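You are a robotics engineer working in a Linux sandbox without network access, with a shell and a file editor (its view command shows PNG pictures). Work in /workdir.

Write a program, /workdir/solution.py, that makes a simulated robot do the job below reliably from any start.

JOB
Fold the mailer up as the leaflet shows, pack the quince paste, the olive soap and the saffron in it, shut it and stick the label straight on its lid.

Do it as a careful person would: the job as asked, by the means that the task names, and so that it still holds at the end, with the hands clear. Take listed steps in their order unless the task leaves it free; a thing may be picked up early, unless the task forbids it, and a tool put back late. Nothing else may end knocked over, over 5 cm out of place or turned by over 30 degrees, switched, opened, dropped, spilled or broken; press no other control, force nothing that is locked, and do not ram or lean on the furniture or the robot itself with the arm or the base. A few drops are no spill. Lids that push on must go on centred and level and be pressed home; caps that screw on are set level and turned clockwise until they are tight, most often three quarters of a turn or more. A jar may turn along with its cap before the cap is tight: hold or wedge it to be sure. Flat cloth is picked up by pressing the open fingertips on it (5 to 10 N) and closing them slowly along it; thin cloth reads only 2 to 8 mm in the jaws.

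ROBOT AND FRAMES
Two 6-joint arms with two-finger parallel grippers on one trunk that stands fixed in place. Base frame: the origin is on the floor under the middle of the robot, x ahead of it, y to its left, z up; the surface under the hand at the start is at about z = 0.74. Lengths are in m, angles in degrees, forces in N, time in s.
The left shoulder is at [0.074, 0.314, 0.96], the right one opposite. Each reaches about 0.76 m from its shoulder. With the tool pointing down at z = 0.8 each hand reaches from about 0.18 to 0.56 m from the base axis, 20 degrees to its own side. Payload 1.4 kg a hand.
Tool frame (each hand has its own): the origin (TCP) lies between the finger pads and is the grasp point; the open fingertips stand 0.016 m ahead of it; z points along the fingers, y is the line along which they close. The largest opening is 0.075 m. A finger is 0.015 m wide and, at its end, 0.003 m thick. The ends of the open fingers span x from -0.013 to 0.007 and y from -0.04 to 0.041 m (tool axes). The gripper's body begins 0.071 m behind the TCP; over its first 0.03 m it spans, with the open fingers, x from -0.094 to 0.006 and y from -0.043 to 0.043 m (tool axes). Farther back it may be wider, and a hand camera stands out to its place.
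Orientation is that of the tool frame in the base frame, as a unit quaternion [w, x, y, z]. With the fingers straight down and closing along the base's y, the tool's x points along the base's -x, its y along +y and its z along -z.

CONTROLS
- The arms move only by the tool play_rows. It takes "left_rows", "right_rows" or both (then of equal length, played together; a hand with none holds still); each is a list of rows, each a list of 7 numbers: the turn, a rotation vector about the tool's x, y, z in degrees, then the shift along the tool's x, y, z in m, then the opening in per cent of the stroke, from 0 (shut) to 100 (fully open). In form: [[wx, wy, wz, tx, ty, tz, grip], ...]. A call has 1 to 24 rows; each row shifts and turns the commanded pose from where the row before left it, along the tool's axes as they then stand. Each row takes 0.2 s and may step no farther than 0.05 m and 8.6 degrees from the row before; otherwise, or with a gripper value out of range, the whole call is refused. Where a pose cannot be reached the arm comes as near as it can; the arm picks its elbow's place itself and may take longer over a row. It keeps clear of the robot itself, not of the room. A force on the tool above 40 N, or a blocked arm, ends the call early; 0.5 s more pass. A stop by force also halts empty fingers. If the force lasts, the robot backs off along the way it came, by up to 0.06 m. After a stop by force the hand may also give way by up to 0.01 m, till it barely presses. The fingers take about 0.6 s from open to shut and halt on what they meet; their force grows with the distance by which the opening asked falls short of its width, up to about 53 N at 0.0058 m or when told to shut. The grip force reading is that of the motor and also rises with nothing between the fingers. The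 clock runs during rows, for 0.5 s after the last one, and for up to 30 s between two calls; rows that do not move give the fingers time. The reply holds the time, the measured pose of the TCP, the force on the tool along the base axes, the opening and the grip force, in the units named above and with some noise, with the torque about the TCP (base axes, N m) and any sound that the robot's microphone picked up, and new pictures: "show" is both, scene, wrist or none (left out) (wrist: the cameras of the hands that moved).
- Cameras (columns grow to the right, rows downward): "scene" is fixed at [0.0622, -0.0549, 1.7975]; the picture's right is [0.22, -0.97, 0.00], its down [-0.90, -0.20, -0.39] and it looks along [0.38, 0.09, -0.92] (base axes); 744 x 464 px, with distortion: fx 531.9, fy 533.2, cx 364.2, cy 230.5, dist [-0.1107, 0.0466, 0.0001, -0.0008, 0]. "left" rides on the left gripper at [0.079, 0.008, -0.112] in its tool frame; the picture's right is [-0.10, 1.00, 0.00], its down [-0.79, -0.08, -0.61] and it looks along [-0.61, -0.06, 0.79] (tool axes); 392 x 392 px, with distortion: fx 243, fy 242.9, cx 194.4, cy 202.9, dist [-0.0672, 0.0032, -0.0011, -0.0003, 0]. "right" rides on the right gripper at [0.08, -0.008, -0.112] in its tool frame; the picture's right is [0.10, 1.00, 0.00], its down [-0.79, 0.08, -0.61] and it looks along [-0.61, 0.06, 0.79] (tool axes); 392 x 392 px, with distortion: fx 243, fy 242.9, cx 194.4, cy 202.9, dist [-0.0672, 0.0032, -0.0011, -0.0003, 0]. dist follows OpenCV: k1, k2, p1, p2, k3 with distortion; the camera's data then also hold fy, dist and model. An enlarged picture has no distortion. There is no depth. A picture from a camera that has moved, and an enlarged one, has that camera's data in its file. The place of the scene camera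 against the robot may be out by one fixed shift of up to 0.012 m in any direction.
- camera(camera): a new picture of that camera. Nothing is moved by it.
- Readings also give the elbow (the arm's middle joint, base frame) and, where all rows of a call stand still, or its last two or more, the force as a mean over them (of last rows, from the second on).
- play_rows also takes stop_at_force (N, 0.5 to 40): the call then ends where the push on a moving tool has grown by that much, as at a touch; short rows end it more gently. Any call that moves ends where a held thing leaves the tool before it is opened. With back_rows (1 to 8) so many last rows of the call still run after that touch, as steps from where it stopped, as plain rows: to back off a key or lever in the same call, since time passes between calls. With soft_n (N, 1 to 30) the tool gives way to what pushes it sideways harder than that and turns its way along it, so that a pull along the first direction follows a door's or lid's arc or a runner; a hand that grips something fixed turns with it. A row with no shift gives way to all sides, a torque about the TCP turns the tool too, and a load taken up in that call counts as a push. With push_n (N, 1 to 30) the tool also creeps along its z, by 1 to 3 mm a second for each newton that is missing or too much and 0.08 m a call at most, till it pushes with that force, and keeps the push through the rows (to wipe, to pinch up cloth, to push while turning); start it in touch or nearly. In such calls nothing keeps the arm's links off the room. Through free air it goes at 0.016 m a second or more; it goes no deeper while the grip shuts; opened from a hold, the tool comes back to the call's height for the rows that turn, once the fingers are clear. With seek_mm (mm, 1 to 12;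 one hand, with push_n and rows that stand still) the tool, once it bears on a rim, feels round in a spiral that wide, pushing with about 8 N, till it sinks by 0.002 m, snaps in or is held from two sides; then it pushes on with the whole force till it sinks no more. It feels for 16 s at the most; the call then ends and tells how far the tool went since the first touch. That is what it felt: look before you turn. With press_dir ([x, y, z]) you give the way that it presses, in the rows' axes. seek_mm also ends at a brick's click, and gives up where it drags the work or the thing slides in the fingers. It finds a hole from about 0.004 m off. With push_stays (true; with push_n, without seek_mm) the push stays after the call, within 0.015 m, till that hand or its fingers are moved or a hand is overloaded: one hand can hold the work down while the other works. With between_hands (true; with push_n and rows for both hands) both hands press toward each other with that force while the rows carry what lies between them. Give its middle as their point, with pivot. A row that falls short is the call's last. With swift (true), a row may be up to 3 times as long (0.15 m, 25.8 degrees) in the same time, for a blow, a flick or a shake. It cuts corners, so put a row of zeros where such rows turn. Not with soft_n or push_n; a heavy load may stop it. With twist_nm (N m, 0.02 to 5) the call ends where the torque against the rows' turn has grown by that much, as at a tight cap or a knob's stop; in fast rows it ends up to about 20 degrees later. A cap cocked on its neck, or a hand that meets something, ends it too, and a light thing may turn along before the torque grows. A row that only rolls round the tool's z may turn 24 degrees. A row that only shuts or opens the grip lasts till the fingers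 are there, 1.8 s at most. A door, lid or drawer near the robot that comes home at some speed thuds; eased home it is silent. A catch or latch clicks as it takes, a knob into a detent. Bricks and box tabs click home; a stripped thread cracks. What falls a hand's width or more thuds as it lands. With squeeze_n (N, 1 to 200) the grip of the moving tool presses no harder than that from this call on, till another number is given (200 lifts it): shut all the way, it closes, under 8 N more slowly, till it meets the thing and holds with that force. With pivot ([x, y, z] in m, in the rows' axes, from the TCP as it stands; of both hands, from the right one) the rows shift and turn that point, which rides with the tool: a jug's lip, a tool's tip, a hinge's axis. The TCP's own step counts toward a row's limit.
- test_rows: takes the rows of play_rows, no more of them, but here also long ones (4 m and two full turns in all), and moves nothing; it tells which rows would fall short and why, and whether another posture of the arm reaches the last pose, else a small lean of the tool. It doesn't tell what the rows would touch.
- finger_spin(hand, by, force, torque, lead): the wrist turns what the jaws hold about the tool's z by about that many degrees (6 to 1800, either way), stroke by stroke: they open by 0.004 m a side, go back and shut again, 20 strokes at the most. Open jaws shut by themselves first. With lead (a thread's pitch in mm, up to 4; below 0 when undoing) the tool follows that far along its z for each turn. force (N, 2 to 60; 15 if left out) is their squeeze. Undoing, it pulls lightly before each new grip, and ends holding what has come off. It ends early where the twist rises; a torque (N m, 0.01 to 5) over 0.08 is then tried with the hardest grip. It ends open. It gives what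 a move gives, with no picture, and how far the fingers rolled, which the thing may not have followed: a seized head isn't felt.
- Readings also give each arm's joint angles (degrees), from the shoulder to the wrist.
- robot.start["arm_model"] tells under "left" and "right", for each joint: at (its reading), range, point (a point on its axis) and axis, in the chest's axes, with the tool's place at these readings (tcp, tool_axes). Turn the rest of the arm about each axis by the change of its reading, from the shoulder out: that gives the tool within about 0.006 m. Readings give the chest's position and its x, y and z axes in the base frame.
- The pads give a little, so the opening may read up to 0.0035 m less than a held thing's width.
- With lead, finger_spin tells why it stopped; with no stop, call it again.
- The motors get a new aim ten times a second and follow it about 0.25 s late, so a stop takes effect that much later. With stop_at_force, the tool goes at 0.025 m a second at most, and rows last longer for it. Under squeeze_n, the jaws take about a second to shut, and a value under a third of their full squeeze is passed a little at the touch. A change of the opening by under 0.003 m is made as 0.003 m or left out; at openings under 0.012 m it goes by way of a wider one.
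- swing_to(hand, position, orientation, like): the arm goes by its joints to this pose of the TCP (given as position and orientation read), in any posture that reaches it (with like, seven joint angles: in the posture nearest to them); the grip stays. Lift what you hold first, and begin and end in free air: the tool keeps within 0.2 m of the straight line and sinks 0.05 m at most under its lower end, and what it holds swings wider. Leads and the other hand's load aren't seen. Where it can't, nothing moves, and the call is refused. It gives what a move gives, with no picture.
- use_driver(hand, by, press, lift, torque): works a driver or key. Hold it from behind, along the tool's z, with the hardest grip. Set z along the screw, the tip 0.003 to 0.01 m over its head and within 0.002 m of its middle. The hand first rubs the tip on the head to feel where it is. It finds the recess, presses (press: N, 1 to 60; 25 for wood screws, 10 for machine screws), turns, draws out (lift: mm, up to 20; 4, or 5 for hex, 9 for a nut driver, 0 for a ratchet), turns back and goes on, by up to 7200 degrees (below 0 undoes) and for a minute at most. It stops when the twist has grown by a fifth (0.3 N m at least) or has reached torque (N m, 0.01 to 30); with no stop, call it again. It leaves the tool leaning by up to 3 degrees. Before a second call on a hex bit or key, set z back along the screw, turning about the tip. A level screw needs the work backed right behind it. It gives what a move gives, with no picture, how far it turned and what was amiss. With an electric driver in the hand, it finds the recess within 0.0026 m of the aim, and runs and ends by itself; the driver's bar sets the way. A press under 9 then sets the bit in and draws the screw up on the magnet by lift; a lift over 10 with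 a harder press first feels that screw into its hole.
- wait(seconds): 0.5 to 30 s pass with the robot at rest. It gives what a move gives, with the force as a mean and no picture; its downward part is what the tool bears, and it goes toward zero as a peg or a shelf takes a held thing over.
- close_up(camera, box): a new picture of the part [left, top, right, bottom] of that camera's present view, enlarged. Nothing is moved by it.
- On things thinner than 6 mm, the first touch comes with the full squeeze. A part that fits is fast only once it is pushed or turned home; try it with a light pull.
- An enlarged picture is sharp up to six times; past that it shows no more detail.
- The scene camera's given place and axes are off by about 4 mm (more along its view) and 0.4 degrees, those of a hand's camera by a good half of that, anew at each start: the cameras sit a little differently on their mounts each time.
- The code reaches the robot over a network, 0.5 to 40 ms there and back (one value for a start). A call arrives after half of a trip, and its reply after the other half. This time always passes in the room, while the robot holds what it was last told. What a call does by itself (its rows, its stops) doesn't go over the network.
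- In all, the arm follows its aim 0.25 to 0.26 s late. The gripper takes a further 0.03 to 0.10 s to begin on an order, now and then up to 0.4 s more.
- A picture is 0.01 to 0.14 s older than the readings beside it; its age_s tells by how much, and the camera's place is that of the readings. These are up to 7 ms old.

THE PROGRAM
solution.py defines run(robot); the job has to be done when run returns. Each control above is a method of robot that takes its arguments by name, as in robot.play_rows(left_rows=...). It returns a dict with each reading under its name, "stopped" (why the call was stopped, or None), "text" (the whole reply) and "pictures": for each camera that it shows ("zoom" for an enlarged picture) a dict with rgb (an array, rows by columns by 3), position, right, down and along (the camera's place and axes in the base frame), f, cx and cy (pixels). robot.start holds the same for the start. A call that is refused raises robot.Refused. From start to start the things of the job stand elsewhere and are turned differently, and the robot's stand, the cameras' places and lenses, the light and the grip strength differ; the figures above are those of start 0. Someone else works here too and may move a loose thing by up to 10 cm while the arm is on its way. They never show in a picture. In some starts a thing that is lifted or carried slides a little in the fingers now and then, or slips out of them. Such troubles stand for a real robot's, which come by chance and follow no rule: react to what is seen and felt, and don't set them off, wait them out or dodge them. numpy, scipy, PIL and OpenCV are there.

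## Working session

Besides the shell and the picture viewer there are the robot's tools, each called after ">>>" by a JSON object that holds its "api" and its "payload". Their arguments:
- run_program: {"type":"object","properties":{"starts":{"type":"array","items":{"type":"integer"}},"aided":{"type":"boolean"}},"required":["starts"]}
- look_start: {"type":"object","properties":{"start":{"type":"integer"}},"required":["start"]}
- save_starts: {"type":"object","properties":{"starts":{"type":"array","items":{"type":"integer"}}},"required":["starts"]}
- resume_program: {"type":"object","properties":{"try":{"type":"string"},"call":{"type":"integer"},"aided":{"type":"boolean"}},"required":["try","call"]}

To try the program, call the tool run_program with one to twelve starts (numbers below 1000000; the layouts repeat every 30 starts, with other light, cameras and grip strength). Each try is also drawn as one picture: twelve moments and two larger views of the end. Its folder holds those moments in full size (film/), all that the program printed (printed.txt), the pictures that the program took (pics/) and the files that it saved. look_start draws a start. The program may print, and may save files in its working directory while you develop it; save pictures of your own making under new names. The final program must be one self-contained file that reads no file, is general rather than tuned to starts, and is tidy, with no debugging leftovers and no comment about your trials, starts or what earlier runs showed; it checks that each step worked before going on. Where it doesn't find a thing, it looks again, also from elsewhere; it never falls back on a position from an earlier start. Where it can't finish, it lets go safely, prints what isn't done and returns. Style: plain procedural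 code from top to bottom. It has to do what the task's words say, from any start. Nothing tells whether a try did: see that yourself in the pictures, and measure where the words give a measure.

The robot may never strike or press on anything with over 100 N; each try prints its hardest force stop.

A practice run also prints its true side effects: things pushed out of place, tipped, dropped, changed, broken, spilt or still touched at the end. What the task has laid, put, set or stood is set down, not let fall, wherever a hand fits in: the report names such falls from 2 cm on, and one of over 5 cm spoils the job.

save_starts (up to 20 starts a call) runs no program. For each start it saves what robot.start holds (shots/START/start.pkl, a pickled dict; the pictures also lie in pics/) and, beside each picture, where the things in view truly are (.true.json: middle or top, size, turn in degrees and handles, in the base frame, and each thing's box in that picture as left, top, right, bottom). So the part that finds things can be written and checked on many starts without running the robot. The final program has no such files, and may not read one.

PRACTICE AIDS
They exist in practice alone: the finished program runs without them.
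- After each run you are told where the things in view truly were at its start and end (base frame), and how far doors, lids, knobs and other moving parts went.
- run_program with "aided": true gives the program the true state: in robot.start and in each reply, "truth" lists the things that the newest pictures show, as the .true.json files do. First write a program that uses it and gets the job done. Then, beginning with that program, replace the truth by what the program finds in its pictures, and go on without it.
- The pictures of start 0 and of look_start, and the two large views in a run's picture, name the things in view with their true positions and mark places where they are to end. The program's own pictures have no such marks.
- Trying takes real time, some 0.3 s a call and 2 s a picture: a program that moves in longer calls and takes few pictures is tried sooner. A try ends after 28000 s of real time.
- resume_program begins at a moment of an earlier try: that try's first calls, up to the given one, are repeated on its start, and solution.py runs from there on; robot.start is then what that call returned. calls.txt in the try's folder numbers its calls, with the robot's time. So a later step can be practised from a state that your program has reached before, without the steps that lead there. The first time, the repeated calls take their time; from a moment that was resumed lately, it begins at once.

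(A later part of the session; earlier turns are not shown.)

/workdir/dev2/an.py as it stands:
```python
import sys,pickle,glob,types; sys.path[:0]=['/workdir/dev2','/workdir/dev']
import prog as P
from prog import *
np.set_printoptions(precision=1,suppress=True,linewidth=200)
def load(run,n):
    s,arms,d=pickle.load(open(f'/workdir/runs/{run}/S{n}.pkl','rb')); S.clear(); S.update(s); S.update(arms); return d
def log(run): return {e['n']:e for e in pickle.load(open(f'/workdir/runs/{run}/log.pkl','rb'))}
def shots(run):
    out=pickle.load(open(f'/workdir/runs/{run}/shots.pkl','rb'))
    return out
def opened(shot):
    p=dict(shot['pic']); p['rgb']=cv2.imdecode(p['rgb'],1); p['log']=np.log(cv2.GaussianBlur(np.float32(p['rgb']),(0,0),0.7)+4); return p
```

```bash
cd /workdir; cat src/4_fit.py
```

```text
# ---------------------------------------------------------------- seeing how far the mailer is folded

def panel_map():
    """The number of the panel that covers each square millimetre of the flat blank; its origin is in the middle."""
    numbers = np.full((601, 601), 255, np.uint8)
    for k, panel in enumerate(PANELS.values()):
        cv2.fillPoly(numbers, [np.int32(np.round(np.array(panel[3]) * 1000 + 300))], k)
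    return numbers


def panel_under(points):
    return PANEL_MAP[tuple(np.moveaxis(np.clip(np.int32(points[..., 1::-1] * 1000 + 300.5), 0, 600), -1, 0))]


PANEL_MAP = panel_map()
SLABS = [np.array([(x, y, z) for x, y in panel[3] for z in (-CARD / 2, CARD / 2)]) for panel in PANELS.values()]
SLAB_PANEL = np.repeat(np.arange(len(SLABS)), [len(slab) for slab in SLABS])


def edge_samples():
    """Points on the cut edges and the creases with their outward normals and their panels; the cut edges come first."""
    cut = len(OUTLINE)
    points, normals = [OUTLINE * [1, 1, 0]], [OUTWARD]
    for parent, point, axis, outline in PANELS.values():
        edge, outward = border(outline, 0.005)
        if parent and not parent.endswith("top"):
            on_crease = np.linalg.norm(np.cross(edge - point, axis), axis=1) < 0.0006
            points.append(edge[on_crease])
            normals.append(outward[on_crease])
    points, normals = np.vstack(points), np.vstack(normals)
    return points, normals, panel_under(points - 0.002 * normals) % len(PANELS), np.arange(len(points)) < cut


EDGE, EDGE_OUTWARD, EDGE_PANEL, IS_CUT = edge_samples()
EDGE_ALONG = np.cross(UP, EDGE_OUTWARD)


def on_panels(frames, numbers, points):
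    return np.einsum("nij,nj->ni", frames[numbers, :3, :3], points) + frames[numbers, :3, 3]


def frames_at(M, angles):
    return M @ np.array(list(panel_frames(angles).values()))


def mailer_points(angles):
    return on_panels(frames_at(S["M"], angles), SLAB_PANEL, np.vstack(SLABS))


def with_evidence(pic):
    """Adds to a picture where it shows card (1) or table (-1), how its edges run, and the dark flutes of cut card."""
    log, scale = pic["log"], pic["f"] / np.linalg.norm(S["M"][:3, 3] - pic["position"]) / 1000
    warm, mask = warmth(log) - S["card"][pic["camera"]], silhouette(pic, frames_at(S["M"], S["angles"]))
    wood = (cv2.dilate(mask, np.ones((81, 81))) > mask) & (warm > 0.15) & (warm < 0.65)
    red, green, blue = cv2.split(cv2.GaussianBlur(log, (0, 0), 0.7) - np.median(log[wood | ~wood.any()], axis=0))
    foreign = cv2.morphologyEx(np.uint8((warm < -0.2) | (warm > 0.65)), cv2.MORPH_OPEN, np.ones((3, 3)))
    if (hand := pic["camera"]) in HANDS:
        foreign |= filled(foreign.shape, project(pic, apply(pose(hand), finger_points(opening(hand)))))
    else:
        foreign |= arms_in(pic, 3, 0.06)
    known = 1 - cv2.dilate(foreign, np.ones((7, 7)))
    card = np.tanh(20 * (green - red) + 9 * (blue - green) - 2.2 * np.maximum(green, -0.4) - 1.8) * known
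    flutes = cv2.morphologyEx(log[..., 1], cv2.MORPH_BLACKHAT, np.ones((max(int(4 * scale) | 1, 5),) * 2))
    flutes = cv2.GaussianBlur(np.minimum(flutes, 0.5) * known, (0, 0), 1.2 * scale) - 0.04 * known
    smooth = cv2.GaussianBlur(np.dstack([green, red - blue]), (0, 0), max(scale, 0.6))
    dx, dy = (cv2.Sobel(smooth, cv2.CV_32F, *order) / 8 * max(scale, 0.6) for order in ((1, 0), (0, 1)))
    strength = (dx * dx + dy * dy).sum(2)[..., None] + 0.04 ** 2
    edges = np.dstack([(dx * dx - dy * dy).sum(2), 2 * (dx * dy).sum(2)]) / strength
    return {**pic, "card": np.float32(card), "marks": np.float32(np.dstack([edges, flutes])), "scale": scale}


def silhouette(pic, frames):
    px = np.int32(np.clip(project(pic, on_panels(frames, SLAB_PANEL, np.vstack(SLABS))), -4e3, 4e3) * 16)
    mask = np.zeros(pic["log"].shape[:2], np.uint8)
    for k in range(len(SLABS)):
        cv2.fillConvexPoly(mask, cv2.convexHull(px[SLAB_PANEL == k]), 1, shift=4)
    return mask


def agreement(pic, frames):
    """How well the picture bears out the mailer's silhouette and its visible edges, in square millimetres."""
    mask, points = silhouette(pic, frames), on_panels(frames, EDGE_PANEL, EDGE)
    local = (np.vstack([points, pic["position"]]) - frames[:, None, :3, 3]) @ frames[:, :3, :3]
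    near, eye = local[:, :-1], local[:, -1:]
    part = np.clip(near[..., 2:] / (near[..., 2:] - eye[..., 2:] + 1e-9), 0, 1)
    crossed = panel_under(near + part * (eye - near)) == np.arange(len(SLABS))[:, None]
    shown = ~(crossed & (part[..., 0] > 0.006)).any(0)
    rays = (eye[EDGE_PANEL, 0] - EDGE)[shown]
    facing = np.maximum((rays * EDGE_OUTWARD[shown]).sum(1) / np.linalg.norm(rays, axis=1), 0) * IS_CUT[shown]
    px = project(pic, points[shown])
    u, v = (project(pic, on_panels(frames, EDGE_PANEL, EDGE + 0.001 * EDGE_ALONG)[shown]) - px).T / pic["scale"]
    square, skew, flutes = np.nan_to_num(sample(pic["marks"], px)).T
    lined_up = (square * (v * v - u * u) - skew * 2 * u * v) / (np.hypot(u, v) + 1e-6)
    area = cv2.mean(pic["card"], mask)[0] * cv2.countNonZero(mask) / pic["scale"] ** 2
    return area + 20 * lined_up.sum() + 100 * flutes @ facing


def refine(score, x, spread, rounds):
    """Raises score(x) with tries from a cloud that moves to the best of them and takes their shape."""
    random, cloud = np.random.default_rng(0), np.diag(np.square(spread))
    for _ in range(rounds):
        best = np.array(sorted(random.multivariate_normal(x, cloud, 36), key=score)[-8:])
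        x, cloud = best.mean(0), 0.75 * cloud + 0.25 * (best - x).T @ (best - x) / len(best)
    return x


def loose_creases():
    """The creases that have been bent and that no latched side holds fast."""
    fast = [name for side in S["latched"] for name in PANELS
            if name in ("front", "back") or name.startswith(side) and "wing" not in name]
    return [name for name in S["angles"] if name not in fast]


def fit_mailer(pictures, M, doubtful):
    """The mailer's pose and crease angles that agree best with the pictures; the doubtful ones may be far out."""
    names = list(dict.fromkeys([*doubtful, *loose_creases()]))
    usual, sure = np.array([S["angles"][name] for name in names], float), np.arange(len(names)) >= len(doubtful)

    def state(x):
        return M @ level(*x[:2] / 1000, x[2], 0), {**S["angles"], **dict(zip(names, x[3:]))}

    def score(x):
        frames = frames_at(*state(x))
        return sum(agreement(pic, frames) for pic in pictures) - np.where(sure, 8, 2) @ np.abs(x[3:] - usual)
    x = climb(lambda x: score(np.r_[x, usual]), np.zeros(3), (20, 20, 8), 2)[0]
    x = refine(score, np.r_[x, usual], np.r_[5, 5, 2, np.where(sure, 3, 8)], 14)
    for k, name in enumerate(doubtful, 3):
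        angles = range(-60 if name.endswith(("ear", "lid")) else -9, 112, 3)
        x = max([x, *(np.r_[x[:k], angle, x[k + 1:]] for angle in angles)], key=score)
    return state(refine(score, x, np.r_[1.5, 1.5, 0.7, np.where(sure, 2, 4)], 22))


def watching(hand):
    """Whether the hand is free and has the mailer before its camera."""
    x, y, z = apply(np.linalg.inv(pose(hand)), S["M"][:3, 3]) - [0.08, 0, -0.128]
    return hand not in (S["load"], S["held"] and S["held"][0]) and z > 0.15 and -0.9 < x / z < 0 and abs(y / z) < 0.6


def mismatch(pictures, frames):
    """The share of the mailer's silhouette in which the pictures show the table."""
    shown = np.concatenate([pic["card"][silhouette(pic, frames) > 0] for pic in pictures])
    return (shown < -0.6).sum() / np.count_nonzero(shown) if np.count_nonzero(shown) > 3000 else 1.0


def see(creases=()):
    """Fits the mailer to new pictures; the named creases are thought to stand at these angles, but may be anywhere."""
    S["angles"].update(creases)
    for margin in (0.03, 0.06, 0.12):
        if S["held"]:
            follow()
        before, pictures = S["M"], [snapshot(hand) for hand in HANDS if watching(hand)]
        pictures = [with_evidence(pic) for pic in (*pictures, scene_of(mailer_points(S["angles"]), margin))]
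        S["M"], S["angles"] = fit_mailer(pictures, before, list(creases))
        if S["held"]:
            hand, *grips = S["held"]
            S["held"] = hand, *(np.linalg.inv(S["M"]) @ before @ grip for grip in grips)
        if mismatch(pictures, frames_at(S["M"], S["angles"])) < 0.25 and apart(before, S["M"])[0] < 0.03:
            return
    raise Trouble("the mailer doesn't look as it should")
```

```bash
cd /workdir; cat src/1_geometry.py src/8_run.py
```

```text
"""Folds a card mailer, packs three cartons into it, shuts it and sticks a label on its lid.

Poses are 4x4 matrices in the base frame. A hand's pose is that of its fingers' ends, with the tool's axes.
The mailer's frame lies in the middle of its floor: X to its right, Y towards its lid, Z up.
"""
import itertools
import re

import cv2
import numpy as np
from scipy.optimize import least_squares
from scipy.spatial.transform import Rotation

TABLE = 0.74
CARD = 0.003
STROKE = 0.075
HANDS = ("left", "right")
OTHER = {"left": "right", "right": "left"}
SIGN = {"left": -1, "right": 1}
X, Y, UP = np.eye(3)
S = {}


class Trouble(Exception):
    """A step did not go as it should."""


class Slip(Trouble):
    """What a hand carried has left it."""


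def require(condition, complaint):
    if not condition:
        raise Trouble(complaint)


# ---------------------------------------------------------------- geometry

def unit(v):
    return np.asarray(v, float) / (np.linalg.norm(v) + 1e-12)


def rot(axis, degrees):
    return cv2.Rodrigues(unit(axis) * np.radians(degrees))[0]


def rotvec(R):
    return np.degrees(Rotation.from_matrix(R).as_rotvec())


def cos_sin(degrees):
    return np.cos(np.radians(degrees)), np.sin(np.radians(degrees))


def frame(R, p):
    T = np.eye(4)
    T[:3, :3], T[:3, 3] = R, p
    return T


def shift(p):
    return frame(np.eye(3), p)


def hinge(point, axis, degrees):
    R = rot(axis, degrees)
    return frame(R, point - R @ point)


def apply(T, points):
    return np.asarray(points, float) @ T[:3, :3].T + T[:3, 3]


def level(x, y, yaw, z=TABLE + CARD / 2):
    return frame(rot(UP, yaw), [x, y, z])


def yaw_of(T):
    return np.degrees(np.arctan2(T[1, 0], T[0, 0]))


def apart(a, b):
    """Distance and angle between two poses."""
    return np.linalg.norm(b[:3, 3] - a[:3, 3]), np.linalg.norm(rotvec(a[:3, :3].T @ b[:3, :3]))


def between(a, b, n):
    turn = rotvec(a[:3, :3].T @ b[:3, :3])
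    return [frame(a[:3, :3] @ rot(turn, t * np.linalg.norm(turn)), a[:3, 3] + t * (b[:3, 3] - a[:3, 3]))
            for t in np.arange(1, n + 1) / n]


def raised(T, height):
    return shift(height * UP) @ T


def backed(T, distance):
    return T @ shift([0, 0, -distance])


def tool_axes(pointing, camera):
    """Tool axes with the fingers along `pointing` and the camera's side towards `camera`."""
    z = unit(pointing)
    x = unit(camera - z * (z @ camera))
    return np.column_stack([x, np.cross(z, x), z])


def corners(size):
    """Corners of a block that stands on the origin."""
    return np.array(list(itertools.product((-0.5, 0.5), (-0.5, 0.5), (0, 1)))) * size


def distance_to(T, size, points):
    """How near the points come to a block that stands at T."""
    local = apply(np.linalg.inv(T), points) - size[2] / 2 * UP
    return np.linalg.norm(np.maximum(np.abs(local) - np.divide(size, 2), 0), axis=-1).min()


def rim(T, size):
    """Points round the foot of a block that stands at T."""
    return apply(T, border(corners(size)[[0, 4, 6, 2], :2], 0.01)[0])


# ---------------------------------------------------------------- the things

SIZES = {"olive soap": (0.06, 0.04, 0.018), "quince paste": (0.075, 0.048, 0.018), "saffron": (0.052, 0.036, 0.017),
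         "label": (0.056, 0.084, 0.0002), "feeder": (0.12, 0.118, 0.076)}
CARTONS = ("olive soap", "quince paste", "saffron")


def mailer_panels():
    """For each panel its parent, a point on its crease, the crease's axis and its outline in the flat blank."""
    def mirrored(half):
        return half + [(-x, y) for x, y in half[::-1]]
    panels = {
        "base": (None, None, None, mirrored([(.0932, -.054), (.0932, .054)])),
        "front": ("base", -.054 * Y, -X,
                  mirrored([(.004, -.1085), (.009, -.1122), (.0107, -.1183), (.09, -.1183), (.09, -.054)])),
        "back": ("base", .054 * Y, X, mirrored([(.09, .054), (.09, .119)])),
        "lid": ("back", .119 * Y, X, mirrored([(.0824, .119), (.0824, .2237)])),
        "tuck": ("lid", .2237 * Y, X,
                 mirrored([(.0772, .2237), (.0772, .2605), (.074, .2716), (.0658, .2795), (.0547, .2826)]))}
    ear = [(.09, .0575), (.135, .0575), (.139, .0614), (.139, .1013), (.1144, .1155), (.09, .117)]
    wing = [(.0824, .1215), (.0946, .1234), (.107, .13), (.119, .141), (.129, .153), (.1377, .1657), (.1377, .1973),
            (.0824, .2167)]
    outer = [(.0932, -.054), (.0985, -.0555), (.158, -.0555), (.158, .0555), (.0985, .0555), (.0932, .054)]
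    top = [(.158, -.0515), (.1652, -.0512), (.1652, .0512), (.158, .0515)]
    inner = [(.1652, -.0512), (.227, -.048), (.227, .048), (.1652, .0512)]
    for side, s in SIGN.items():
        for name, parent, x, outline in (
                ("front ear", "front", .0897, [(x, -y) for x, y in ear[::-1]]), ("back ear", "back", .0897, ear),
                ("wing", "lid", .082, wing), ("outer", "base", .0932, outer), ("top", f"{side} outer", .1582, top),
                ("inner", f"{side} top", .1652, inner)):
            panels[f"{side} {name}"] = (parent, s * x * X, -s * Y, [(s * x, y) for x, y in outline[::s]])
    return panels


PANELS = mailer_panels()


def panel_frames(angles):
    """Where the flat blank's frame lies for each panel, in the mailer's frame, with the creases at these angles."""
    frames = {"base": np.eye(4)}
    for name, (parent, point, axis, _) in PANELS.items():
        if parent:
            frames[name] = frames[parent] @ hinge(point, axis, angles.get(name, 0.0))
    return frames


def border(outline, step):
    """Points along an outline, with their outward normals."""
    outline = np.c_[outline, np.zeros(len(outline))]
    points, normals = [], []
    for a, b in zip(outline, np.roll(outline, -1, 0)):
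        n = max(1, round(np.linalg.norm(b - a) / step))
        points += [a + t * (b - a) for t in (np.arange(n) + 0.5) / n]
        normals += [np.cross(unit(b - a), UP)] * n
    return np.array(points), np.array(normals)


def within(name, point):
    return cv2.pointPolygonTest(np.float32(PANELS[name][3]), (float(point[0]), float(point[1])), False) >= 0


def cut_edge():
    """Points on the upper side of the flat blank's cut edge, with their outward normals."""
    points, normals = map(np.vstack, zip(*(border(panel[3], 0.005) for panel in PANELS.values())))
    free = [not any(within(name, p + d * n) for name in PANELS for d in (0.001, 0.005))
            for p, n in zip(points, normals)]
    return points[free] + CARD / 2 * UP, normals[free]


OUTLINE, OUTWARD = cut_edge()


def blank_mask(yaw, half, cell):
    """The flat blank on a square grid whose columns run along x and rows along y."""
    n = round(half / cell)
    mask = np.zeros((2 * n + 1, 2 * n + 1), np.uint8)
    for panel in PANELS.values():
        outline = np.array(panel[3]) @ rot(UP, yaw)[:2, :2].T / cell + n
        cv2.fillPoly(mask, [np.int32(np.round(outline * 16))], 1, shift=4)
    return mask


# ---------------------------------------------------------------- the job

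STEPS = [(survey, "find the mailer"),
         (clear_table, "clear the place of work"),
         (lay_out, "lay the blank out"),
         (lift_flaps, "break the first creases"),
         (fold_back_wall, "fold the back wall"),
         (fold_front_wall, "fold the front wall"),
         (turn_to_robot, "turn the mailer"),
         (fold_right_side, "fold the right side"),
         (fold_left_side, "fold the left side"),
         (pack_cartons, "pack the cartons"),
         (fold_wings, "fold the wings"),
         (shut_lid, "shut the lid"),
         (stick_label, "stick the label on")]


def retreat(hand):
    """Brings a hand up over the mailer's height and out to its own side."""
    T = aimed(hand)
    spot = np.clip(T[:2, 3], (0.27, -0.4), (0.42, 0.5))
    highs = [frame(P[:3, :3], [*spot, TABLE + height])
             for height in (0.27, 0.23, 0.19) for P in (T, standby(hand), parked(hand))]
    fly(hand, [high for high in highs if best_joints(hand, high)[1] < 1][:1] + [parked(hand)], hold=1)


def withdraw():
    """Takes all force off, lets go of everything and brings the hands well clear of the mailer."""
    if S["load"]:
        put_back(S["load"])
    for hand in sorted(HANDS, key=lambda hand: bool(S["held"]) and hand == S["held"][0]):
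        T, gap = pose(hand), min(opening(hand) + 0.014, STROKE)
        start_afresh(hand)
        for move in (lambda: settle(hand), lambda: go(hand, T, gap=gap, hold=2, squeeze_n=200),
                     lambda: go(hand, backed(T, 0.06), step=0.015), lambda: retreat(hand)):
            try:
                move()
            except Trouble as trouble:
                print(f"The {hand} hand is hindered: {trouble}.")
    S.update(held=None, load=None)


def take_stock():
    """Looks afresh at a mailer that is partly folded."""
    if S["angles"]:
        stand_by()
        see({name: S["angles"][name] for name in loose_creases()})


def attempt(step, tries=3):
    """Runs a step, and again from where things stand if it fails; tells whether it is done."""
    for again in range(tries):
        try:
            if again:
                take_stock()
            step()
            return True
        except Trouble as trouble:
            print(f"Trouble: {trouble}.")
            withdraw()
    return False


def run(robot):
    begin(robot)
    for k, (step, _) in enumerate(STEPS):
        if not attempt(step):
            print(f"Not done: {', '.join(name for _, name in STEPS[k:])}.")
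            return
    print("The mailer is folded, packed, shut and labelled.")
```

```bash
cd /workdir; tail -n 45 runs/115_start96/log.txt | cut -c1-260; echo; sed -n '/== 3/,/== 6/p' runs/115_start230/log.txt | cut -c1-220; ls runs/115_start234 | head -50; ls dev2
```

```text
..stow(saffron,right,270,15,(0.048, 0.056, 0.044)) @913-937 1014s True (387,68,158.9) in box[47.4,-0.4,-93.0] z0.751 t0
.pack(saffron,(0.048, 0.056, 0.044)) @881-937 1014s M(402,113,-108.1) t0 mine[-0.3,-1.5,-0.7] ba89 fr90 LBE90 LFE90 LI98 LO90 LT81 li-13 RBE90 RFE90 RI99 RO90 RT80 tu13
== 10 fold_wings @937 1014s real 1501s cpu 71s
..see @944 lrs [-0.3,-1.5,-0.7]->[-1.1,-3.0,0.2] m0.06 
..pinch(right) @944-950 1030s M(399,115,-108.1) t0 mine[-0.1,0.4,0.2] ba89 fr90 LBE90 LFE90 LI98 LO90 LT81 li-13 RBE90 RFE90 RI99 RO90 RT80 tu13
..carry((410,70,-78.0)) @950-952 1033s M(405,66,-79.1) t0 mine[4.4,1.1,0.9] ba89 fr91 LBE90 LFE90 LI98 LO90 LT81 li-13 RBE90 RFE90 RI99 RO90 RT80 tu13
.hand_over(right,(410,70,-78.0)) @937-952 1033s M(405,66,-79.1) t0 mine[4.4,1.1,0.9] ba89 fr91 LBE90 LFE90 LI98 LO90 LT81 li-13 RBE90 RFE90 RI99 RO90 RT80 tu13
.see @955 ls [4.4,1.1,0.9]->[0.6,-1.4,1.0] m0.04 
.push_wing(left) @955-990 1072s M(404,65,-78.1) t0 mine[-0.2,-0.2,0.0] ba91 fr91 LBE90 LFE90 LI98 LO90 LT81 LW100 li-14 RBE90 RFE90 RI99 RO90 RT80 tu7
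.see @993 ls [-0.3,-0.3,0.1]->[-1.3,-0.8,0.1] m0.08 *LW100/100
..see @1006 lrs [-1.8,1.3,0.1]->[-1.0,-1.2,0.4] m0.05 
..pinch(left) @1006-1012 1096s M(399,63,-78.1) t0 mine[-1.4,2.0,0.4] ba90 fr90 LBE90 LFE90 LI98 LO90 LT81 LW99 li-14 RBE90 RFE90 RI99 RO90 RT80 tu12
..carry((410,100,-98.0)) @1012-1014 1099s M(407,100,-98.1) t0 mine[-0.3,1.2,-0.3] ba90 fr90 LBE90 LFE90 LI98 LO90 LT81 LW99 li-14 RBE90 RFE90 RI99 RO90 RT80 tu12
.hand_over(left,(410,100,-98.0)) @993-1014 1099s M(407,100,-98.1) t0 mine[-0.3,1.2,-0.3] ba90 fr90 LBE90 LFE90 LI98 LO90 LT81 LW99 li-14 RBE90 RFE90 RI99 RO90 RT80 tu12
.see @1017 rs [-0.3,1.2,-0.3]->[-0.9,-1.2,0.1] m0.02 
.push_wing(right) @1017-1052 1137s M(407,101,-98.1) t0 mine[0.1,-1.0,0.1] ba90 fr91 LBE90 LFE90 LI98 LO90 LT81 LW99 li-14 RBE90 RFE90 RI99 RO90 RT80 RW100 tu7
.see @1055 rs [1.2,-0.5,0.1]->[-0.4,0.3,-0.1] m0.06 *RW100/100
== 11 shut_lid @1055 1139s real 1818s cpu 91s
.carry((410,100,-90.0)) @1055-1057 1146s M(410,99,-90.1) t0 mine[-0.8,-1.2,-0.1] ba90 fr90 LBE90 LFE90 LI98 LO90 LT81 LW99 li-14 RBE90 RFE90 RI99 RO90 RT80 RW100 tu7
.see @1060 rs [-0.8,-1.2,-0.1]->[-0.4,-0.7,-0.3] m0.08 
.bend_tuck() @1060-1068 1162s M(410,99,-90.1) t0 mine[-0.4,-0.7,-0.3] ba90 fr90 LBE90 LFE90 LI98 LO90 LT81 LW99 li-12 RBE90 RFE90 RI99 RO90 RT80 RW100 tu101
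.take_over_tuck() @1074-1086 1179s M(411,98,-90.1) t0 mine[-1.4,-1.7,-0.3] ba90 fr90 LBE90 LFE90 LI98 LO90 LT81 LW99 li-8 RBE90 RFE90 RI99 RO90 RT80 RW99 tu105
.lower_lid() @1086-1092 1189s M(418,98,-90.1) t0 mine[-1.4,-8.7,-0.3] ba91 fr89 LBE90 LFE90 LI98 LO90 LT81 LW99 li91 RBE90 RFE90 RI99 RO90 RT80 RW99 tu88
.press_lid() @1092-1096 1194s M(418,98,-90.1) t0 mine[-1.4,-8.7,-0.3] ba91 fr89 LBE90 LFE90 LI98 LO90 LT81 LW99 li92 RBE90 RFE90 RI99 RO90 RT81 RW99 tu88
.see @1103 lrs [-1.4,-8.7,-0.3]->[-0.1,-2.0,0.2] m0.02 *li95/92 tu82/88
== 12 stick_label @1103 1201s real 1962s cpu 98s
..find(label) @1110-1120 1226s (563,-237,-50.5) off[-1.5,1.7,-0.4]
.take_label() @1110-1147 1255s M(418,98,-90.1) t0 mine[-0.1,-2.0,0.2] ba91 fr89 LBE90 LFE90 LI98 LO90 LT81 LW99 li92 RBE90 RFE90 RI99 RO90 RT81 RW99 tu88 label[18.0,1.0,1.0] z[0.837, 0.886] t36
.lay_label(-15) @1147-1182 1290s M(417,97,-90.1) t0 mine[-1.1,-1.0,0.2] ba91 fr89 LBE90 LFE90 LI98 LO90 LT81 LW99 li91 RBE90 RFE90 RI99 RO90 RT81 RW99 tu88 label[14.0,2.0,8.0] z[0.804, 0.81] t3
.press_label() @1182-1202 1318s M(417,97,-90.1) t0 mine[-1.1,-1.0,0.2] ba91 fr89 LBE90 LFE90 LI98 LO90 LT81 LW99 li92 RBE90 RFE90 RI99 RO90 RT81 RW99 tu88 label[14.0,2.0,8.0] z[0.804, 0.808] t3
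FAIL the label is askew ['stick_label:2112'] @1207
PRINT Trouble: the label is askew.
.withdraw() @1212-1226 1341s M(417,97,-90.1) t0 mine[-1.1,-1.0,0.2] ba91 fr89 LBE90 LFE90 LI98 LO90 LT81 LW99 li92 RBE90 RFE90 RI99 RO90 RT81 RW99 tu88
.see @1233 lrs [-1.1,-1.0,0.2]->[0.2,-5.5,-0.3] m0.04 *li93/92 *tu83/88 *LW70/99 *RW103/99
.press_label() @1240-1260 1388s M(417,97,-90.1) t0 mine[0.2,-5.5,-0.3] ba91 fr89 LBE90 LFE90 LI98 LO90 LT81 LW99 li92 RBE90 RFE90 RI99 RO90 RT81 RW99 tu88 label[14.0,2.0,8.0] z[0.804, 0.808] t3
FAIL the label is askew ['stick_label:2112'] @1265
PRINT Trouble: the label is askew.
.withdraw() @1270-1284 1411s M(417,97,-90.1) t0 mine[0.2,-5.5,-0.3] ba91 fr89 LBE90 LFE90 LI98 LO90 LT81 LW99 li92 RBE90 RFE90 RI99 RO90 RT81 RW99 tu88
.see @1291 lrs [0.2,-5.5,-0.3]->[-0.5,-7.0,-0.7] m0.03 *li92/92 *tu84/88 *LW74/99 *RW104/99
.press_label() @1298-1318 1459s M(417,97,-90.1) t0 mine[-0.5,-7.0,-0.7] ba91 fr89 LBE90 LFE90 LI98 LO90 LT81 LW99 li92 RBE90 RFE90 RI99 RO90 RT81 RW99 tu88 label[14.0,2.0,8.0] z[0.804, 0.808] t3
FAIL the label is askew ['stick_label:2112'] @1323
PRINT Trouble: the label is askew.
.withdraw() @1328-1342 1482s M(417,97,-90.1) t0 mine[-0.5,-7.0,-0.7] ba91 fr89 LBE90 LFE90 LI98 LO90 LT81 LW99 li92 RBE90 RFE90 RI99 RO90 RT81 RW99 tu88
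TROUBLE gave up []
== end @1351 1491s real 2302s cpu 110s M(417,97,-90.1) t0 mine[-0.5,-7.0,-0.7] ba91 fr89 LBE90 LFE90 LI98 LO90 LT81 LW99 li92 RBE90 RFE90 RI99 RO90 RT81 RW99 tu88

== 3 lift_flaps @339 419s real 384s cpu 10s
.break_crease(front,-0.045,0.0643) @339-357 440s M(411,104,0.8) t0 mine[-2.6,-3.7,-0.0] fr21
.see @362 lrs [-2.6,-3.7,-0.0]->[-1.8,1.4,-0.1] m0.01 *fr17/21
.break_crease(tuck,0.0,0.0589) @362-380 465s M(411,107,0.8) t0 mine[-1.9,-1.5,-0.1] fr21 tu24
.see @385 lrs [-1.9,-1.5,-0.1]->[-0.9,2.1,0.0] m0.02 *tu23/24
== 4 fold_back_wall @385 468s real 451s cpu 18s
.raise_back() @385-403 496s M(410,108,0.8) t0 mine[0.1,1.0,0.0] ba43 fr21 tu15
.crease_back() @403-430 527s M(410,105,-0.2) t0 mine[0.0,4.0,1.0] ba92 fr21 LBE-38 li-12 RBE-38 tu13
.see @435 lrs [0.0,4.0,1.0]->[4.4,10.4,-4.7] m0.07 *ba64/92 *li1/-12 fr3/21 *tu14/13 *LBE-18/-38 *RBE114/-38
FAIL the back wall doesn't stay up ['fold_back_wall:1611'] @435
PRINT Trouble: the back wall doesn't stay up.
.withdraw() @436-450 550s M(410,105,-0.2) t0 mine[4.4,10.4,-4.7] ba92 fr21 LBE-38 li-12 RBE-38 tu13
.see @457 lrs [4.4,10.4,-4.7]->[2.3,1.2,-3.4] m0.09 *ba59/92 *li5/-12 *fr15/21 *tu7/13 *LBE-15/-38 *RBE118/-38
.crease_back() @457-482 591s M(410,105,-0.2) t0 mine[2.3,1.2,-3.4] ba95 fr21 LBE-42 li-14 RBE-42 tu13
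.see @487 lrs [2.3,1.2,-3.4]->[3.9,5.4,-5.3] m0.08 *ba61/95 *li4/-14 fr7/21 *tu21/13 *LBE-30/-42 *RBE-58/-42
FAIL the back wall doesn't stay up ['fold_back_wall:1611'] @487
PRINT Trouble: the back wall doesn't stay up.
.withdraw() @488-502 613s M(410,105,-0.2) t0 mine[3.9,5.4,-5.3] ba95 fr21 LBE-42 li-14 RBE-42 tu13
.see @509 lrs [3.9,5.4,-5.3]->[3.6,3.7,-5.9] m0.11 *ba52/95 *li13/-14 *fr10/21 *tu15/13 *LBE-10/-42 *RBE116/-42
.crease_back() @509-534 654s M(410,103,-1.2) t0 mine[3.5,5.8,-4.9] ba95 fr21 LBE-42 li-13 RBE-42 tu20
.see @539 lrs [3.5,5.8,-4.9]->[2.2,-0.9,-0.3] m0.08 *ba90/95 *li-39/-13 *tu111/20 *LBE-36/-42 *RBE-60/-42
== 5 fold_front_wall @539 657s real 707s cpu 46s
.push_front_wall() @539-562 692s M(411,103,-1.2) t0 mine[1.2,-0.9,-0.3] ba92 fr87 LBE-42 LFE-26 li-13 RBE-42 RFE-26 tu20
.see @567 lrs [1.2,-0.9,-0.3]->[1.5,-1.5,-0.1] m0.07 ba98/92 li-27/-13 *fr86/87 tu97/20 RBE-59/-42
== 6 turn_to_robot @567 695s real 759s cpu 50s
S0.pkl
S1001.pkl
S1023.pkl
S1055.pkl
S1079.pkl
S1157.pkl
S1179.pkl
S1186.pkl
S1192.pkl
S1197.pkl
S1235.pkl
S1248.pkl
S1254.pkl
S1259.pkl
S1297.pkl
S1323.pkl
S1324.pkl
S1347.pkl
S1354.pkl
S1360.pkl
S1365.pkl
S1379.pkl
S1391.pkl
S1401.pkl
S1412.pkl
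S1419.pkl
S1450.pkl
S1481.pkl
S1506.pkl
S313.pkl
S328.pkl
S348.pkl
S368.pkl
S388.pkl
S456.pkl
S479.pkl
S502.pkl
S520.pkl
S552.pkl
S580.pkl
S586.pkl
S588.pkl
S60.pkl
S601.pkl
S607.pkl
S612.pkl
S648.pkl
S680.pkl
S712.pkl
S718.pkl
an.py
build.py
ed.py
fake.py
hooks.py
mc.py
near.py
plan.py
prog.py
reach.py
sheet.py
ts.py
tv.py
```

```bash
cd /workdir; cat dev2/hooks.py | head -220; cat dev2/ts.py; ls runs/115_start234/pics | head -400 | tr '\n' ' ' | cut -c1-3000
```

```text
# ================= development hooks
import re as _re, sys as _sys, pickle as _pk, traceback as _tb, time as _time, functools as _ft
D = dict(mis=-1, n=0, truth={}, gauge=np.eye(4), log=[], shots=[], cheat=False, depth=0, fresh=[])
_NAMES = {"front wall": "front", "back wall": "back", "lid": "lid", "tuck flap": "tuck"}
for _s in HANDS:
    for _a, _b in (("front ear", "front ear"), ("back ear", "back ear"), ("lid wing", "wing"), ("outer wall", "outer"), ("wall top", "top"), ("inner wall", "inner")):
        _NAMES[f"{_s} {_a}"] = f"{_s} {_b}"
def _short(k): return ''.join(w[0] for w in k.split()).upper() if ' ' in k else k[:2]
def say(*a): print(*a, file=D['out'])
def true_angles(): return {_NAMES[k[7:]]: t["now"] for k, t in D["truth"].items() if "now" in t and k[7:] in _NAMES}
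def true_pose(name="mailer"):
    t = D["truth"].get(name)
    if t is None: return None
    z = TABLE + CARD / 2 if name == "mailer" else t["centre"][2] - t["size"][2] / 2
    return D["gauge"] @ level(*t["centre"][:2], t["yaw"], z)
def fmt(T): return 'None' if T is None else f"({T[0,3]*1000:.0f},{T[1,3]*1000:.0f},{yaw_of(T):.1f})"
def off(A, B):
    if A is None or B is None: return '-'
    E = np.linalg.inv(B) @ A
    return f"[{E[0,3]*1000:.1f},{E[1,3]*1000:.1f},{yaw_of(E):.1f}]"
def state():
    M = true_pose()
    return f"M{fmt(M)} t{D['truth'].get('mailer',{}).get('tilt')} mine{off(S['M'], M)} " + ' '.join(f"{_short(k)}{v:.0f}" for k, v in sorted(true_angles().items()) if abs(v) > 1.5)
_call = call
def call(name, **kw):
    r = _call(name, **kw)
    D["n"] += 1
    if name == "test_rows":
        if "fall short" in r["text"]: say(f"  ?? {D['n']} {[f.name + ':' + str(f.lineno) for f in _tb.extract_stack()[-5:-2]]} " + _re.sub(r"(, \d+)+ ", "..", r["text"])[:200])
        return r
    if "truth" in r:
        D["truth"].update({t["name"]: t for t in r["truth"]}); D["fresh"] = [t["name"] for t in r["truth"]]
    stack = [f.name for f in _tb.extract_stack() if f.filename == say.__code__.co_filename and f.name not in ('call', 'drive', 'go', 'fly', 'wrapper', 'run', 'experiment', 'steps', '<lambda>', 'traced', 'attempt')]
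    line = next((f.lineno for f in _tb.extract_stack()[::-1] if f.name == stack[-1]), 0) if stack else 0
    if "left_position" in r:
        Mi = np.linalg.inv(S["M"]); s = f"{D['n']} {r.get('time_s', 0):.0f}s {stack[-1] if stack else ''}:{line}"
        for h in HANDS:
            if h + "_rows" in kw:
                T, A = pose(h), aimed(h)
                s += f" |{h[0]} p{np.round(apply(Mi, T[:3, 3]) * 1000).astype(int).tolist()} e{np.round(Mi[:3, :3] @ (T[:3, 3] - A[:3, 3]) * 1000).astype(int).tolist()} F{np.round(Mi[:3, :3] @ r[h + '_ft_force']).astype(int).tolist()} g{r[h + '_opening'] * 1000:.0f}" + (f"/{r[h + '_grasp_force']:.0f}" if r[h + '_grasp_force'] > 2 else '')
        s = s.replace(', ', ',')
        if "truth" in r: s += ' |' + state()
        heard = [l for l in r["text"].splitlines() if "heard" in l.lower()]
        if r.get("stopped") or "out of reach" in r["text"] or heard:
            note = f"  !! {D['n']} {stack[-1] if stack else ''}:{line} {r.get('stopped') or ''} {' '.join(heard)} " + ' '.join(l for l in r['text'].splitlines() if 'out of reach' in l)[:200]
            s += '\n' + note
            if "held thing" not in note: say(note[:260])
        print(s, file=D['calls'])
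        D["log"].append(dict(n=D["n"], fn=stack, line=line, q={h: joints(h) for h in HANDS}, aim={h: S[h]["aim"] for h in HANDS}, gap={h: r[h + "_opening"] for h in HANDS},
                             F={h: r[h + "_ft_force"] for h in HANDS}, errors={h: S[h]["errors"] for h in HANDS}, M=S["M"], true=true_pose(), angles=true_angles(), mine=dict(S["angles"])))
    return r
_snapshot = snapshot
def snapshot(camera, box=None):
    pic = _snapshot(camera, box)
    stack = [f.name for f in _tb.extract_stack() if f.filename == say.__code__.co_filename and f.name not in ('wrapper', 'run', 'experiment', 'steps', '<lambda>', 'snapshot')]
    D["shots"].append(dict(n=D["n"], fn=stack, pic={k: (cv2.imencode('.png', v)[1] if k == 'rgb' else v) for k, v in pic.items() if k != 'log'}, truth=dict(D["truth"]), fresh=D["fresh"], gauge=D["gauge"],
                           M=S["M"], angles=dict(S["angles"]), q={h: joints(h) for h in HANDS}, tip={h: pose(h) for h in HANDS}, gap={h: opening(h) for h in HANDS}, held=S["held"], ask=D.get("ask"),
                           things=dict(S["things"])))
    return pic
def checkpoint():
    _pk.dump(({k: v for k, v in S.items() if k != "robot" and k not in HANDS}, {h: {**S[h], "sightings": S[h]["sightings"] if not S["angles"] else []} for h in HANDS},
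              {k: D[k] for k in ("n", "truth", "gauge")}), open(f"S{D['n']}.pkl", "wb"))
def _wrap(name, save):
    f = globals()[name]
    @_ft.wraps(f)
    def wrapper(*a, **kw):
        if save and not __import__('os').path.exists(f"S{D['n']}.pkl"): checkpoint()
        n0, t0 = D["n"], S["reply"].get("time_s", 0)
        args = ','.join(fmt(x) if isinstance(x, np.ndarray) and x.shape == (4, 4) else str(x) for x in a if not callable(x))
        D["depth"] += 1
        try:
            r = f(*a, **kw)
        except Trouble as e:
            say(f"{'.' * D['depth']}{name}({args}) @{n0}-{D['n']} TROUBLE {e} {state()}"); raise
        finally:
            D["depth"] -= 1
        extra = state()
        if name == "find": extra = f"{fmt(r)} off{off(r, true_pose(a[0]))}" + ('' if S["things"][a[0]][1] == SIZES[a[0]] else ' STANDS')
        if name in ("pick", "shove", "stow"):
            t = D["truth"].get(a[0]); extra = f"{bool(r)} " + (f"{fmt(true_pose(a[0]))} in box{off(true_pose(a[0]), true_pose())} z{t['centre'][2]} t{t['tilt']}" if t else '')
        if name in ("take_label", "lay_label", "press_label"):
            t = D["truth"].get("label"); extra += f" label{off(true_pose('label'), true_pose())} z{t['foot_top_z']} t{t['tilt']}" if t else ''
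        if name == "sight": extra = f"{len(S[a[0]]['sightings'])} views miss{np.round(calibrate(a[0]), 1)} err{np.round(S[a[0]]['errors'][:6], 1)} {np.round(S[a[0]]['errors'][6:9] * 1000)}"; args = a[0]
        say(f"{'.' * (D['depth'] + 1)}{name}({args}) @{n0}-{D['n']} {S['reply'].get('time_s', 0):.0f}s {extra}")
        return r
    globals()[name] = wrapper
_find_blank = find_blank
def find_blank():
    r = _find_blank()
    if "mailer" in D["truth"] and not D.get("gauged"):
        D["gauge"] = np.eye(4); D["gauge"] = S["M"] @ np.linalg.inv(true_pose()); D["gauged"] = True
    return r
_see = see
def see(creases={}, **kw):
    D["ask"] = dict(creases)
    n0 = len(D["shots"]); M0 = S["M"]
    if S["held"]: follow(); M0 = S["M"]
    held = S["held"]
    try: _see(creases)
    finally:
        ta = true_angles()
        say('.' * (D['depth'] + 1) + f"see @{D['n']} {''.join(s['pic']['camera'][0] for s in D['shots'][n0:])} {off(M0, true_pose())}->{off(S['M'], true_pose())} m{D['mis']:.2f} " + ' '.join(f"{'*' * (k in creases)}{_short(k)}{v:.0f}/{ta.get(k, np.nan):.0f}" for k, v in S["angles"].items() if k in creases or abs(v - ta.get(k, v)) > 6))
    if D["cheat"]:
        S["M"] = true_pose(); S["M"] = level(*S["M"][:2, 3], yaw_of(S["M"])); S["held"] = held
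        S["angles"].update({k: ta.get(k, v) for k, v in S["angles"].items()})
_mismatch = mismatch
def mismatch(*a):
    D["mis"] = _mismatch(*a); return D["mis"]
for _n in ("sight find shove pick drag break_crease raise_back crease_back push_front_wall pinch carry hand_over push_ear stand_back_wall_up roll_side latch_side "
           "withdraw stow pack push_wing bend_tuck take_over_tuck lower_lid press_lid take_label lay_label press_label").split():
    if _n in globals(): _wrap(_n, _n not in ("find", "sight", "pick"))
def steps(a=0, b=99, cheat=None):
    if cheat is not None: D["cheat"] = cheat
    for k, (step, name) in list(enumerate(STEPS))[a:b]:
        checkpoint(); say(f"== {k} {step.__name__} @{D['n']} {S['reply'].get('time_s', 0):.0f}s real {_time.time() - D['t0']:.0f}s cpu {_time.process_time():.0f}s")
        def traced():
            try: step()
            except Trouble as e:
                say("FAIL", e, [f"{f.name}:{f.lineno}" for f in _tb.extract_tb(e.__traceback__) if f.name not in ('wrapper', 'traced', 'require')], f"@{D['n']}"); checkpoint()
                scene_of(apply(S["M"], corners([0.4, 0.4, 0.2])), 0); raise
        if not attempt(traced, D.get("tries", 3)): raise Trouble("gave up")
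def run(robot):
    D.update(out=open("log.txt", "w", buffering=1), calls=open("calls_log.txt", "w", buffering=1), t0=_time.time(), n=0, log=[], shots=[], truth={}, gauge=np.eye(4), gauged=False)
    np.set_printoptions(precision=1, suppress=True)
    if not RESUME: begin(robot)
    else:
        S["robot"] = robot
        cands = [_pk.load(open(f"/workdir/runs/{a}/S{b}.pkl", "rb")) for a, b in zip(RESUME[::2], RESUME[1::2])]
        s, arms, d = min(cands, key=lambda c: np.abs(np.array(c[0]["reply"]["chest position"]) - robot.start.get("chest position", 0)).sum() * 1000 + sum(np.abs(np.array(c[0]["reply"][h + "_joint angles"]) - robot.start.get(h + "_joint angles", 0)).sum() for h in HANDS) + abs(c[0]["reply"]["time_s"] - robot.start.get("time_s", 0)))
        S.update({'clicks': 0, 'latched': [], **s}); S.update(arms); D.update(d, gauged=True)
    try:
        experiment()
    except Trouble as e:
        say("TROUBLE", e, [f"{f.name}:{f.lineno}" for f in _tb.extract_tb(e.__traceback__) if f.name not in ('wrapper', 'run', 'experiment', 'steps', 'require')])
        try:
            scene_of(apply(S["M"], corners([0.4, 0.4, 0.2])), 0); [snapshot(h) for h in HANDS]
        except Exception: pass
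    except Exception:
        say(_tb.format_exc()[-900:])
    finally:
        checkpoint(); say(f"== end @{D['n']} {S['reply'].get('time_s', 0):.0f}s real {_time.time() - D['t0']:.0f}s cpu {_time.process_time():.0f}s", state())
        _pk.dump(D["log"], open("log.pkl", "wb")); _pk.dump(D["shots"], open("shots.pkl", "wb"))
_drive = drive
def drive(paths, hold=0, **options):
    n = D.get("fine")
    if not n: return _drive(paths, hold, **options)
    total = max(map(len, paths.values()))
    for k in range(0, total, n):
        _drive({h: p[min(k, len(p) - 1):k + n] for h, p in paths.items()}, hold if k + n >= total else 0, **options)
_print = print
def print(*a, file=None):
    _print(*a, file=file) if file else _print('PRINT', str(a[0])[:150], file=D['out'])
def probe_limits(hand):
    q0 = np.array([-20.0 * SIGN[hand], 20, 90, 40, 80, 0]); out = []
    def ok(q):
        qs = [*np.linspace(read_joints(hand), q0, 8)[1:], *np.linspace(q0, q, 17)[1:]]
        poses = [S[hand]["command"], *(chain(hand, q)[0] for q in qs)]
        moves = [np.linalg.inv(a) @ b for a, b in zip(poses, poses[1:])]
        t = call("test_rows", **{hand + "_rows": [[float(v) for v in (*rotvec(m[:3, :3]), *m[:3, 3], 100)] for m in moves]})["text"]
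        return "fall short" not in t
    o = D['out']; D['out'] = open('/dev/null', 'w')
    for j, lim in ((3, 88), (5, 118), (5, -118), (4, 2), (2, 2)):
        a, b = q0[j], lim + 8 * np.sign(lim - q0[j])
        for _ in range(7):
            q = q0.copy(); q[j] = (a + b) / 2
            a, b = (q[j], b) if ok(q) else (a, q[j])
        out.append((j, round(a, 1)))
    D['out'] = o; say('limits', hand, out, S[hand]["errors"][:6])
"""offline test of the mailer fit on saved see-shots"""
import sys,time; sys.path[:0]=['/workdir/dev2','/workdir/dev']
from an import *
NAMES = {"front wall": "front", "back wall": "back", "lid": "lid", "tuck flap": "tuck"}
for s_ in HANDS:
    for a,b in (("front ear","front ear"),("back ear","back ear"),("lid wing","wing"),("outer wall","outer"),("wall top","top"),("inner wall","inner")): NAMES[f"{s_} {a}"]=f"{s_} {b}"
def short(k): return ''.join(w[0] for w in k.split()).upper() if ' ' in k else k[:2]
def truth(s):
    t=s['truth']['mailer']; M=s['gauge']@level(*t['centre'][:2],t['yaw'])
    return level(*M[:2,3],yaw_of(M)),{NAMES[k[7:]]:t['now'] for k,t in s['truth'].items() if 'now' in t and k[7:] in NAMES}
def groups(sh):
    out=[]
    for i,s in enumerate(sh):
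        if 'see' in s['fn']:
            if out and out[-1][-1]==i-1 and sh[i-1]['pic']['camera']!='scene': out[-1].append(i)
            else: out.append([i])
    return out
def cards(run):
    f=max(glob.glob(f'/workdir/runs/{run}/S*.pkl'),key=lambda f:int(f.split('/S')[-1][:-4])); t=pickle.load(open(f,'rb')); S['card']=t[0]['card']; S.update(t[1]); S['latched']=[]
def overlay(p,M,angles,col=(0,255,255),im=None):
    im=p['rgb'].copy() if im is None else im; F=frames_at(M,angles)
    for k,pan in enumerate(PANELS.values()):
        cv2.polylines(im,[np.int32(np.clip(project(p,apply(F[k],np.c_[pan[3],np.zeros(len(pan[3]))])),-4e3,4e3)*16)],True,col,1,cv2.LINE_AA,4)
    return im
def cases(runs):
    for run in runs:
        sh=shots(run); cards(run); last=None
        for g in groups(sh):
            s=sh[g[0]]
            if last is not None and g[0]==last+1 and s['ask']==sh[last]['ask'] and s['n']-sh[last]['n']<4: last=g[-1]; continue
            last=g[-1]; Mt,at_=truth(sh[g[-1]]); ask=s['ask']; S['M']=s['M']
            start={k:(ask[k] if k in ask and abs(ask[k]-at_.get(k,ask[k]))<25 else at_.get(k,v)+(4 if 'ear' in k or k in('lid','tuck') else 0)) for k,v in {**s['angles'],**ask}.items()}
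            P.joints=lambda h,q=sh[g[-1]]['q']:q[h]; P.opening=lambda h,q=sh[g[-1]]['gap']:q[h]; S['latched']=[h for h in HANDS if start.get(h+' inner',0)>90 and s['angles'].get(h+' top')==80]
            S['angles']=start; yield run,g,s['M'],start,ask,Mt,at_,[with_evidence(opened(sh[i])) for i in g]
def one(args):
    run,cams,sets,skip=args; out=[]
    for k,v in sets.items(): setattr(P,k,v)
    if sets.get('NOMASK'): P.arms_in=lambda *a:0
    for run,g,M0,start,ask,Mt,at_,pics in cases([run]):
        if skip and set(ask)<={'front','tuck'} and ask and max(ask.values())<40: continue
        S['M']=M0; S['angles']=dict(start); pics=[p for p in pics if p['camera'][0] in cams] or pics
        t0=time.process_time(); M,a=fit_mailer(pics,M0,list(ask)); E=np.linalg.inv(Mt)@M
        out.append(([E[0,3]*1e3,E[1,3]*1e3,yaw_of(E)],[a[k]-at_[k] for k in ask if k in at_],
          f"{run[4:]} {g[0]:3d} {''.join(p['camera'][0] for p in pics)} [{E[0,3]*1e3:.1f},{E[1,3]*1e3:.1f},{yaw_of(E):.1f}] m{mismatch(pics,frames_at(M,a)):.2f} {time.process_time()-t0:.0f}s "+' '.join(f"{'*' if k in ask else ''}{short(k)}{v:.0f}/{at_.get(k,np.nan):.0f}" for k,v in a.items() if k in ask or abs(v-at_.get(k,v))>6)))
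    return out
if __name__=='__main__':
    import multiprocessing,os
    cv2.setNumThreads(1); sets=eval(os.environ.get('SET','{}')); runs=[r.split('/')[-1] for a in sys.argv[3:] for r in sorted(glob.glob(f'/workdir/runs/{a}'))]
    out=sum(multiprocessing.Pool(2).map(one,[(r,sys.argv[1],sets,os.environ.get('SKIP')) for r in runs],1),[])
    lim=float(sys.argv[2])
    for e,a,t in out:
        if max(np.abs(e[:2]).max()/3,abs(e[2])/1.2,*(np.abs(a)/7),0)>lim: print(t)
    e=np.array([o[0] for o in out]); a=np.abs(sum((o[1] for o in out),[]))
    print(len(out),'mean',e.mean(0),'rms',np.sqrt((e**2).mean(0)),'angles med/90/max',np.percentile(a,[50,90,100]))
000_left.json 000_left.png 000_right.json 000_right.png 000_scene.json 000_scene.png 006_zoom.json 006_zoom.png 012_zoom.json 012_zoom.png 019_left.json 019_left.png 024_left.json 024_left.png 029_left.json 029_left.png 035_zoom.json 035_zoom.png 041_zoom.json 041_zoom.png 048_right.json 048_right.png 053_right.json 053_right.png 058_right.json 058_right.png 064_zoom.json 064_zoom.png 070_zoom.json 070_zoom.png 076_zoom.json 076_zoom.png 082_zoom.json 082_zoom.png 088_zoom.json 088_zoom.png 094_zoom.json 094_zoom.png 1007_left.json 1007_left.png 1009_right.json 1009_right.png 100_zoom.json 100_zoom.png 1010_zoom.json 1010_zoom.png 1029_zoom.json 1029_zoom.png 1034_zoom.json 1034_zoom.png 1042_right.json 1042_right.png 1043_zoom.json 1043_zoom.png 1047_left.json 1047_left.png 106_zoom.json 106_zoom.png 1077_left.json 1077_left.png 1084_zoom.json 1084_zoom.png 1089_zoom.json 1089_zoom.png 1096_right.json 1096_right.png 1097_zoom.json 1097_zoom.png 1102_left.json 1102_left.png 1134_left.json 1134_left.png 113_left.json 113_left.png 1141_zoom.json 1141_zoom.png 1146_zoom.json 1146_zoom.png 1153_left.json 1153_left.png 1156_zoom.json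 1156_zoom.png 1163_right.json 1163_right.png 1184_zoom.json 1184_zoom.png 1189_zoom.json 1189_zoom.png 118_zoom.json 118_zoom.png 1196_left.json 1196_left.png 1199_zoom.json 1199_zoom.png 1205_right.json 1205_right.png 1236_right.json 1236_right.png 1244_left.json 1244_left.png 1246_right.json 1246_right.png 1247_zoom.json 1247_zoom.png 124_zoom.json 124_zoom.png 1257_left.json 1257_left.png 1258_zoom.json 1258_zoom.png 1296_left.json 1296_left.png 1297_zoom.json 1297_zoom.png 1307_left.json 1307_left.png 1309_right.json 1309_right.png 1310_zoom.json 1310_zoom.png 1320_right.json 1320_right.png 1321_zoom.json 1321_zoom.png 134_left.json 134_left.png 1359_right.json 1359_right.png 1360_zoom.json 1360_zoom.png 1385_right.json 1385_right.png 1386_zoom.json 1386_zoom.png 1387_zoom.json 1387_zoom.png 1407_left.json 1407_left.png 1409_right.json 1409_right.png 1410_zoom.json 1410_zoom.png 1414_left.json 1414_left.png 1416_right.json 1416_right.png 1417_zoom.json 1417_zoom.png 1428_right.json 1428_right.png 1429_zoom.json 1429_zoom.png 1473_left.json 1473_left.png 1475_right.json 1475_right.png 1476_zoom.json 1476_zoom.png 1481_zoom.json 1481_zoom.png 1486_zoom.json 1486_zoom.png 1492_zoom.json 1492_zoom.png 1515_zoom.json 1515_zoom.png 1518_zoom.json 1518_zoom.png 155_zoom.json 155_zoom.png 1570_zoom.json 1570_zoom.png 160_zoom.json 160_zoom.png 166_zoom.json 166_zoom.png 172_zoom.json 172_zoom.png 177_zoom.json 177_zoom.png 183_zoom.json 183_zoom.png 189_left.json 189_left.png 195_zoom.json 195_zoom.png 200_zoom.json 200_zoom.png 210_left.json 210_left.png 239_zoom.json 239_zoom.png 244_zoom.json 244_zoom.png 249_zoom.json 249_zoom.png 255_zoom.json 255_zoom.png 260_zoom.json 260_zoom.png 266_zoom.json 266_zoom.png 272_left.json 272_left.png 277_zoom.json 277_zoom.png 283_zoom.json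 283_zoom.png 292_left.json 292_left.png 321_z
```

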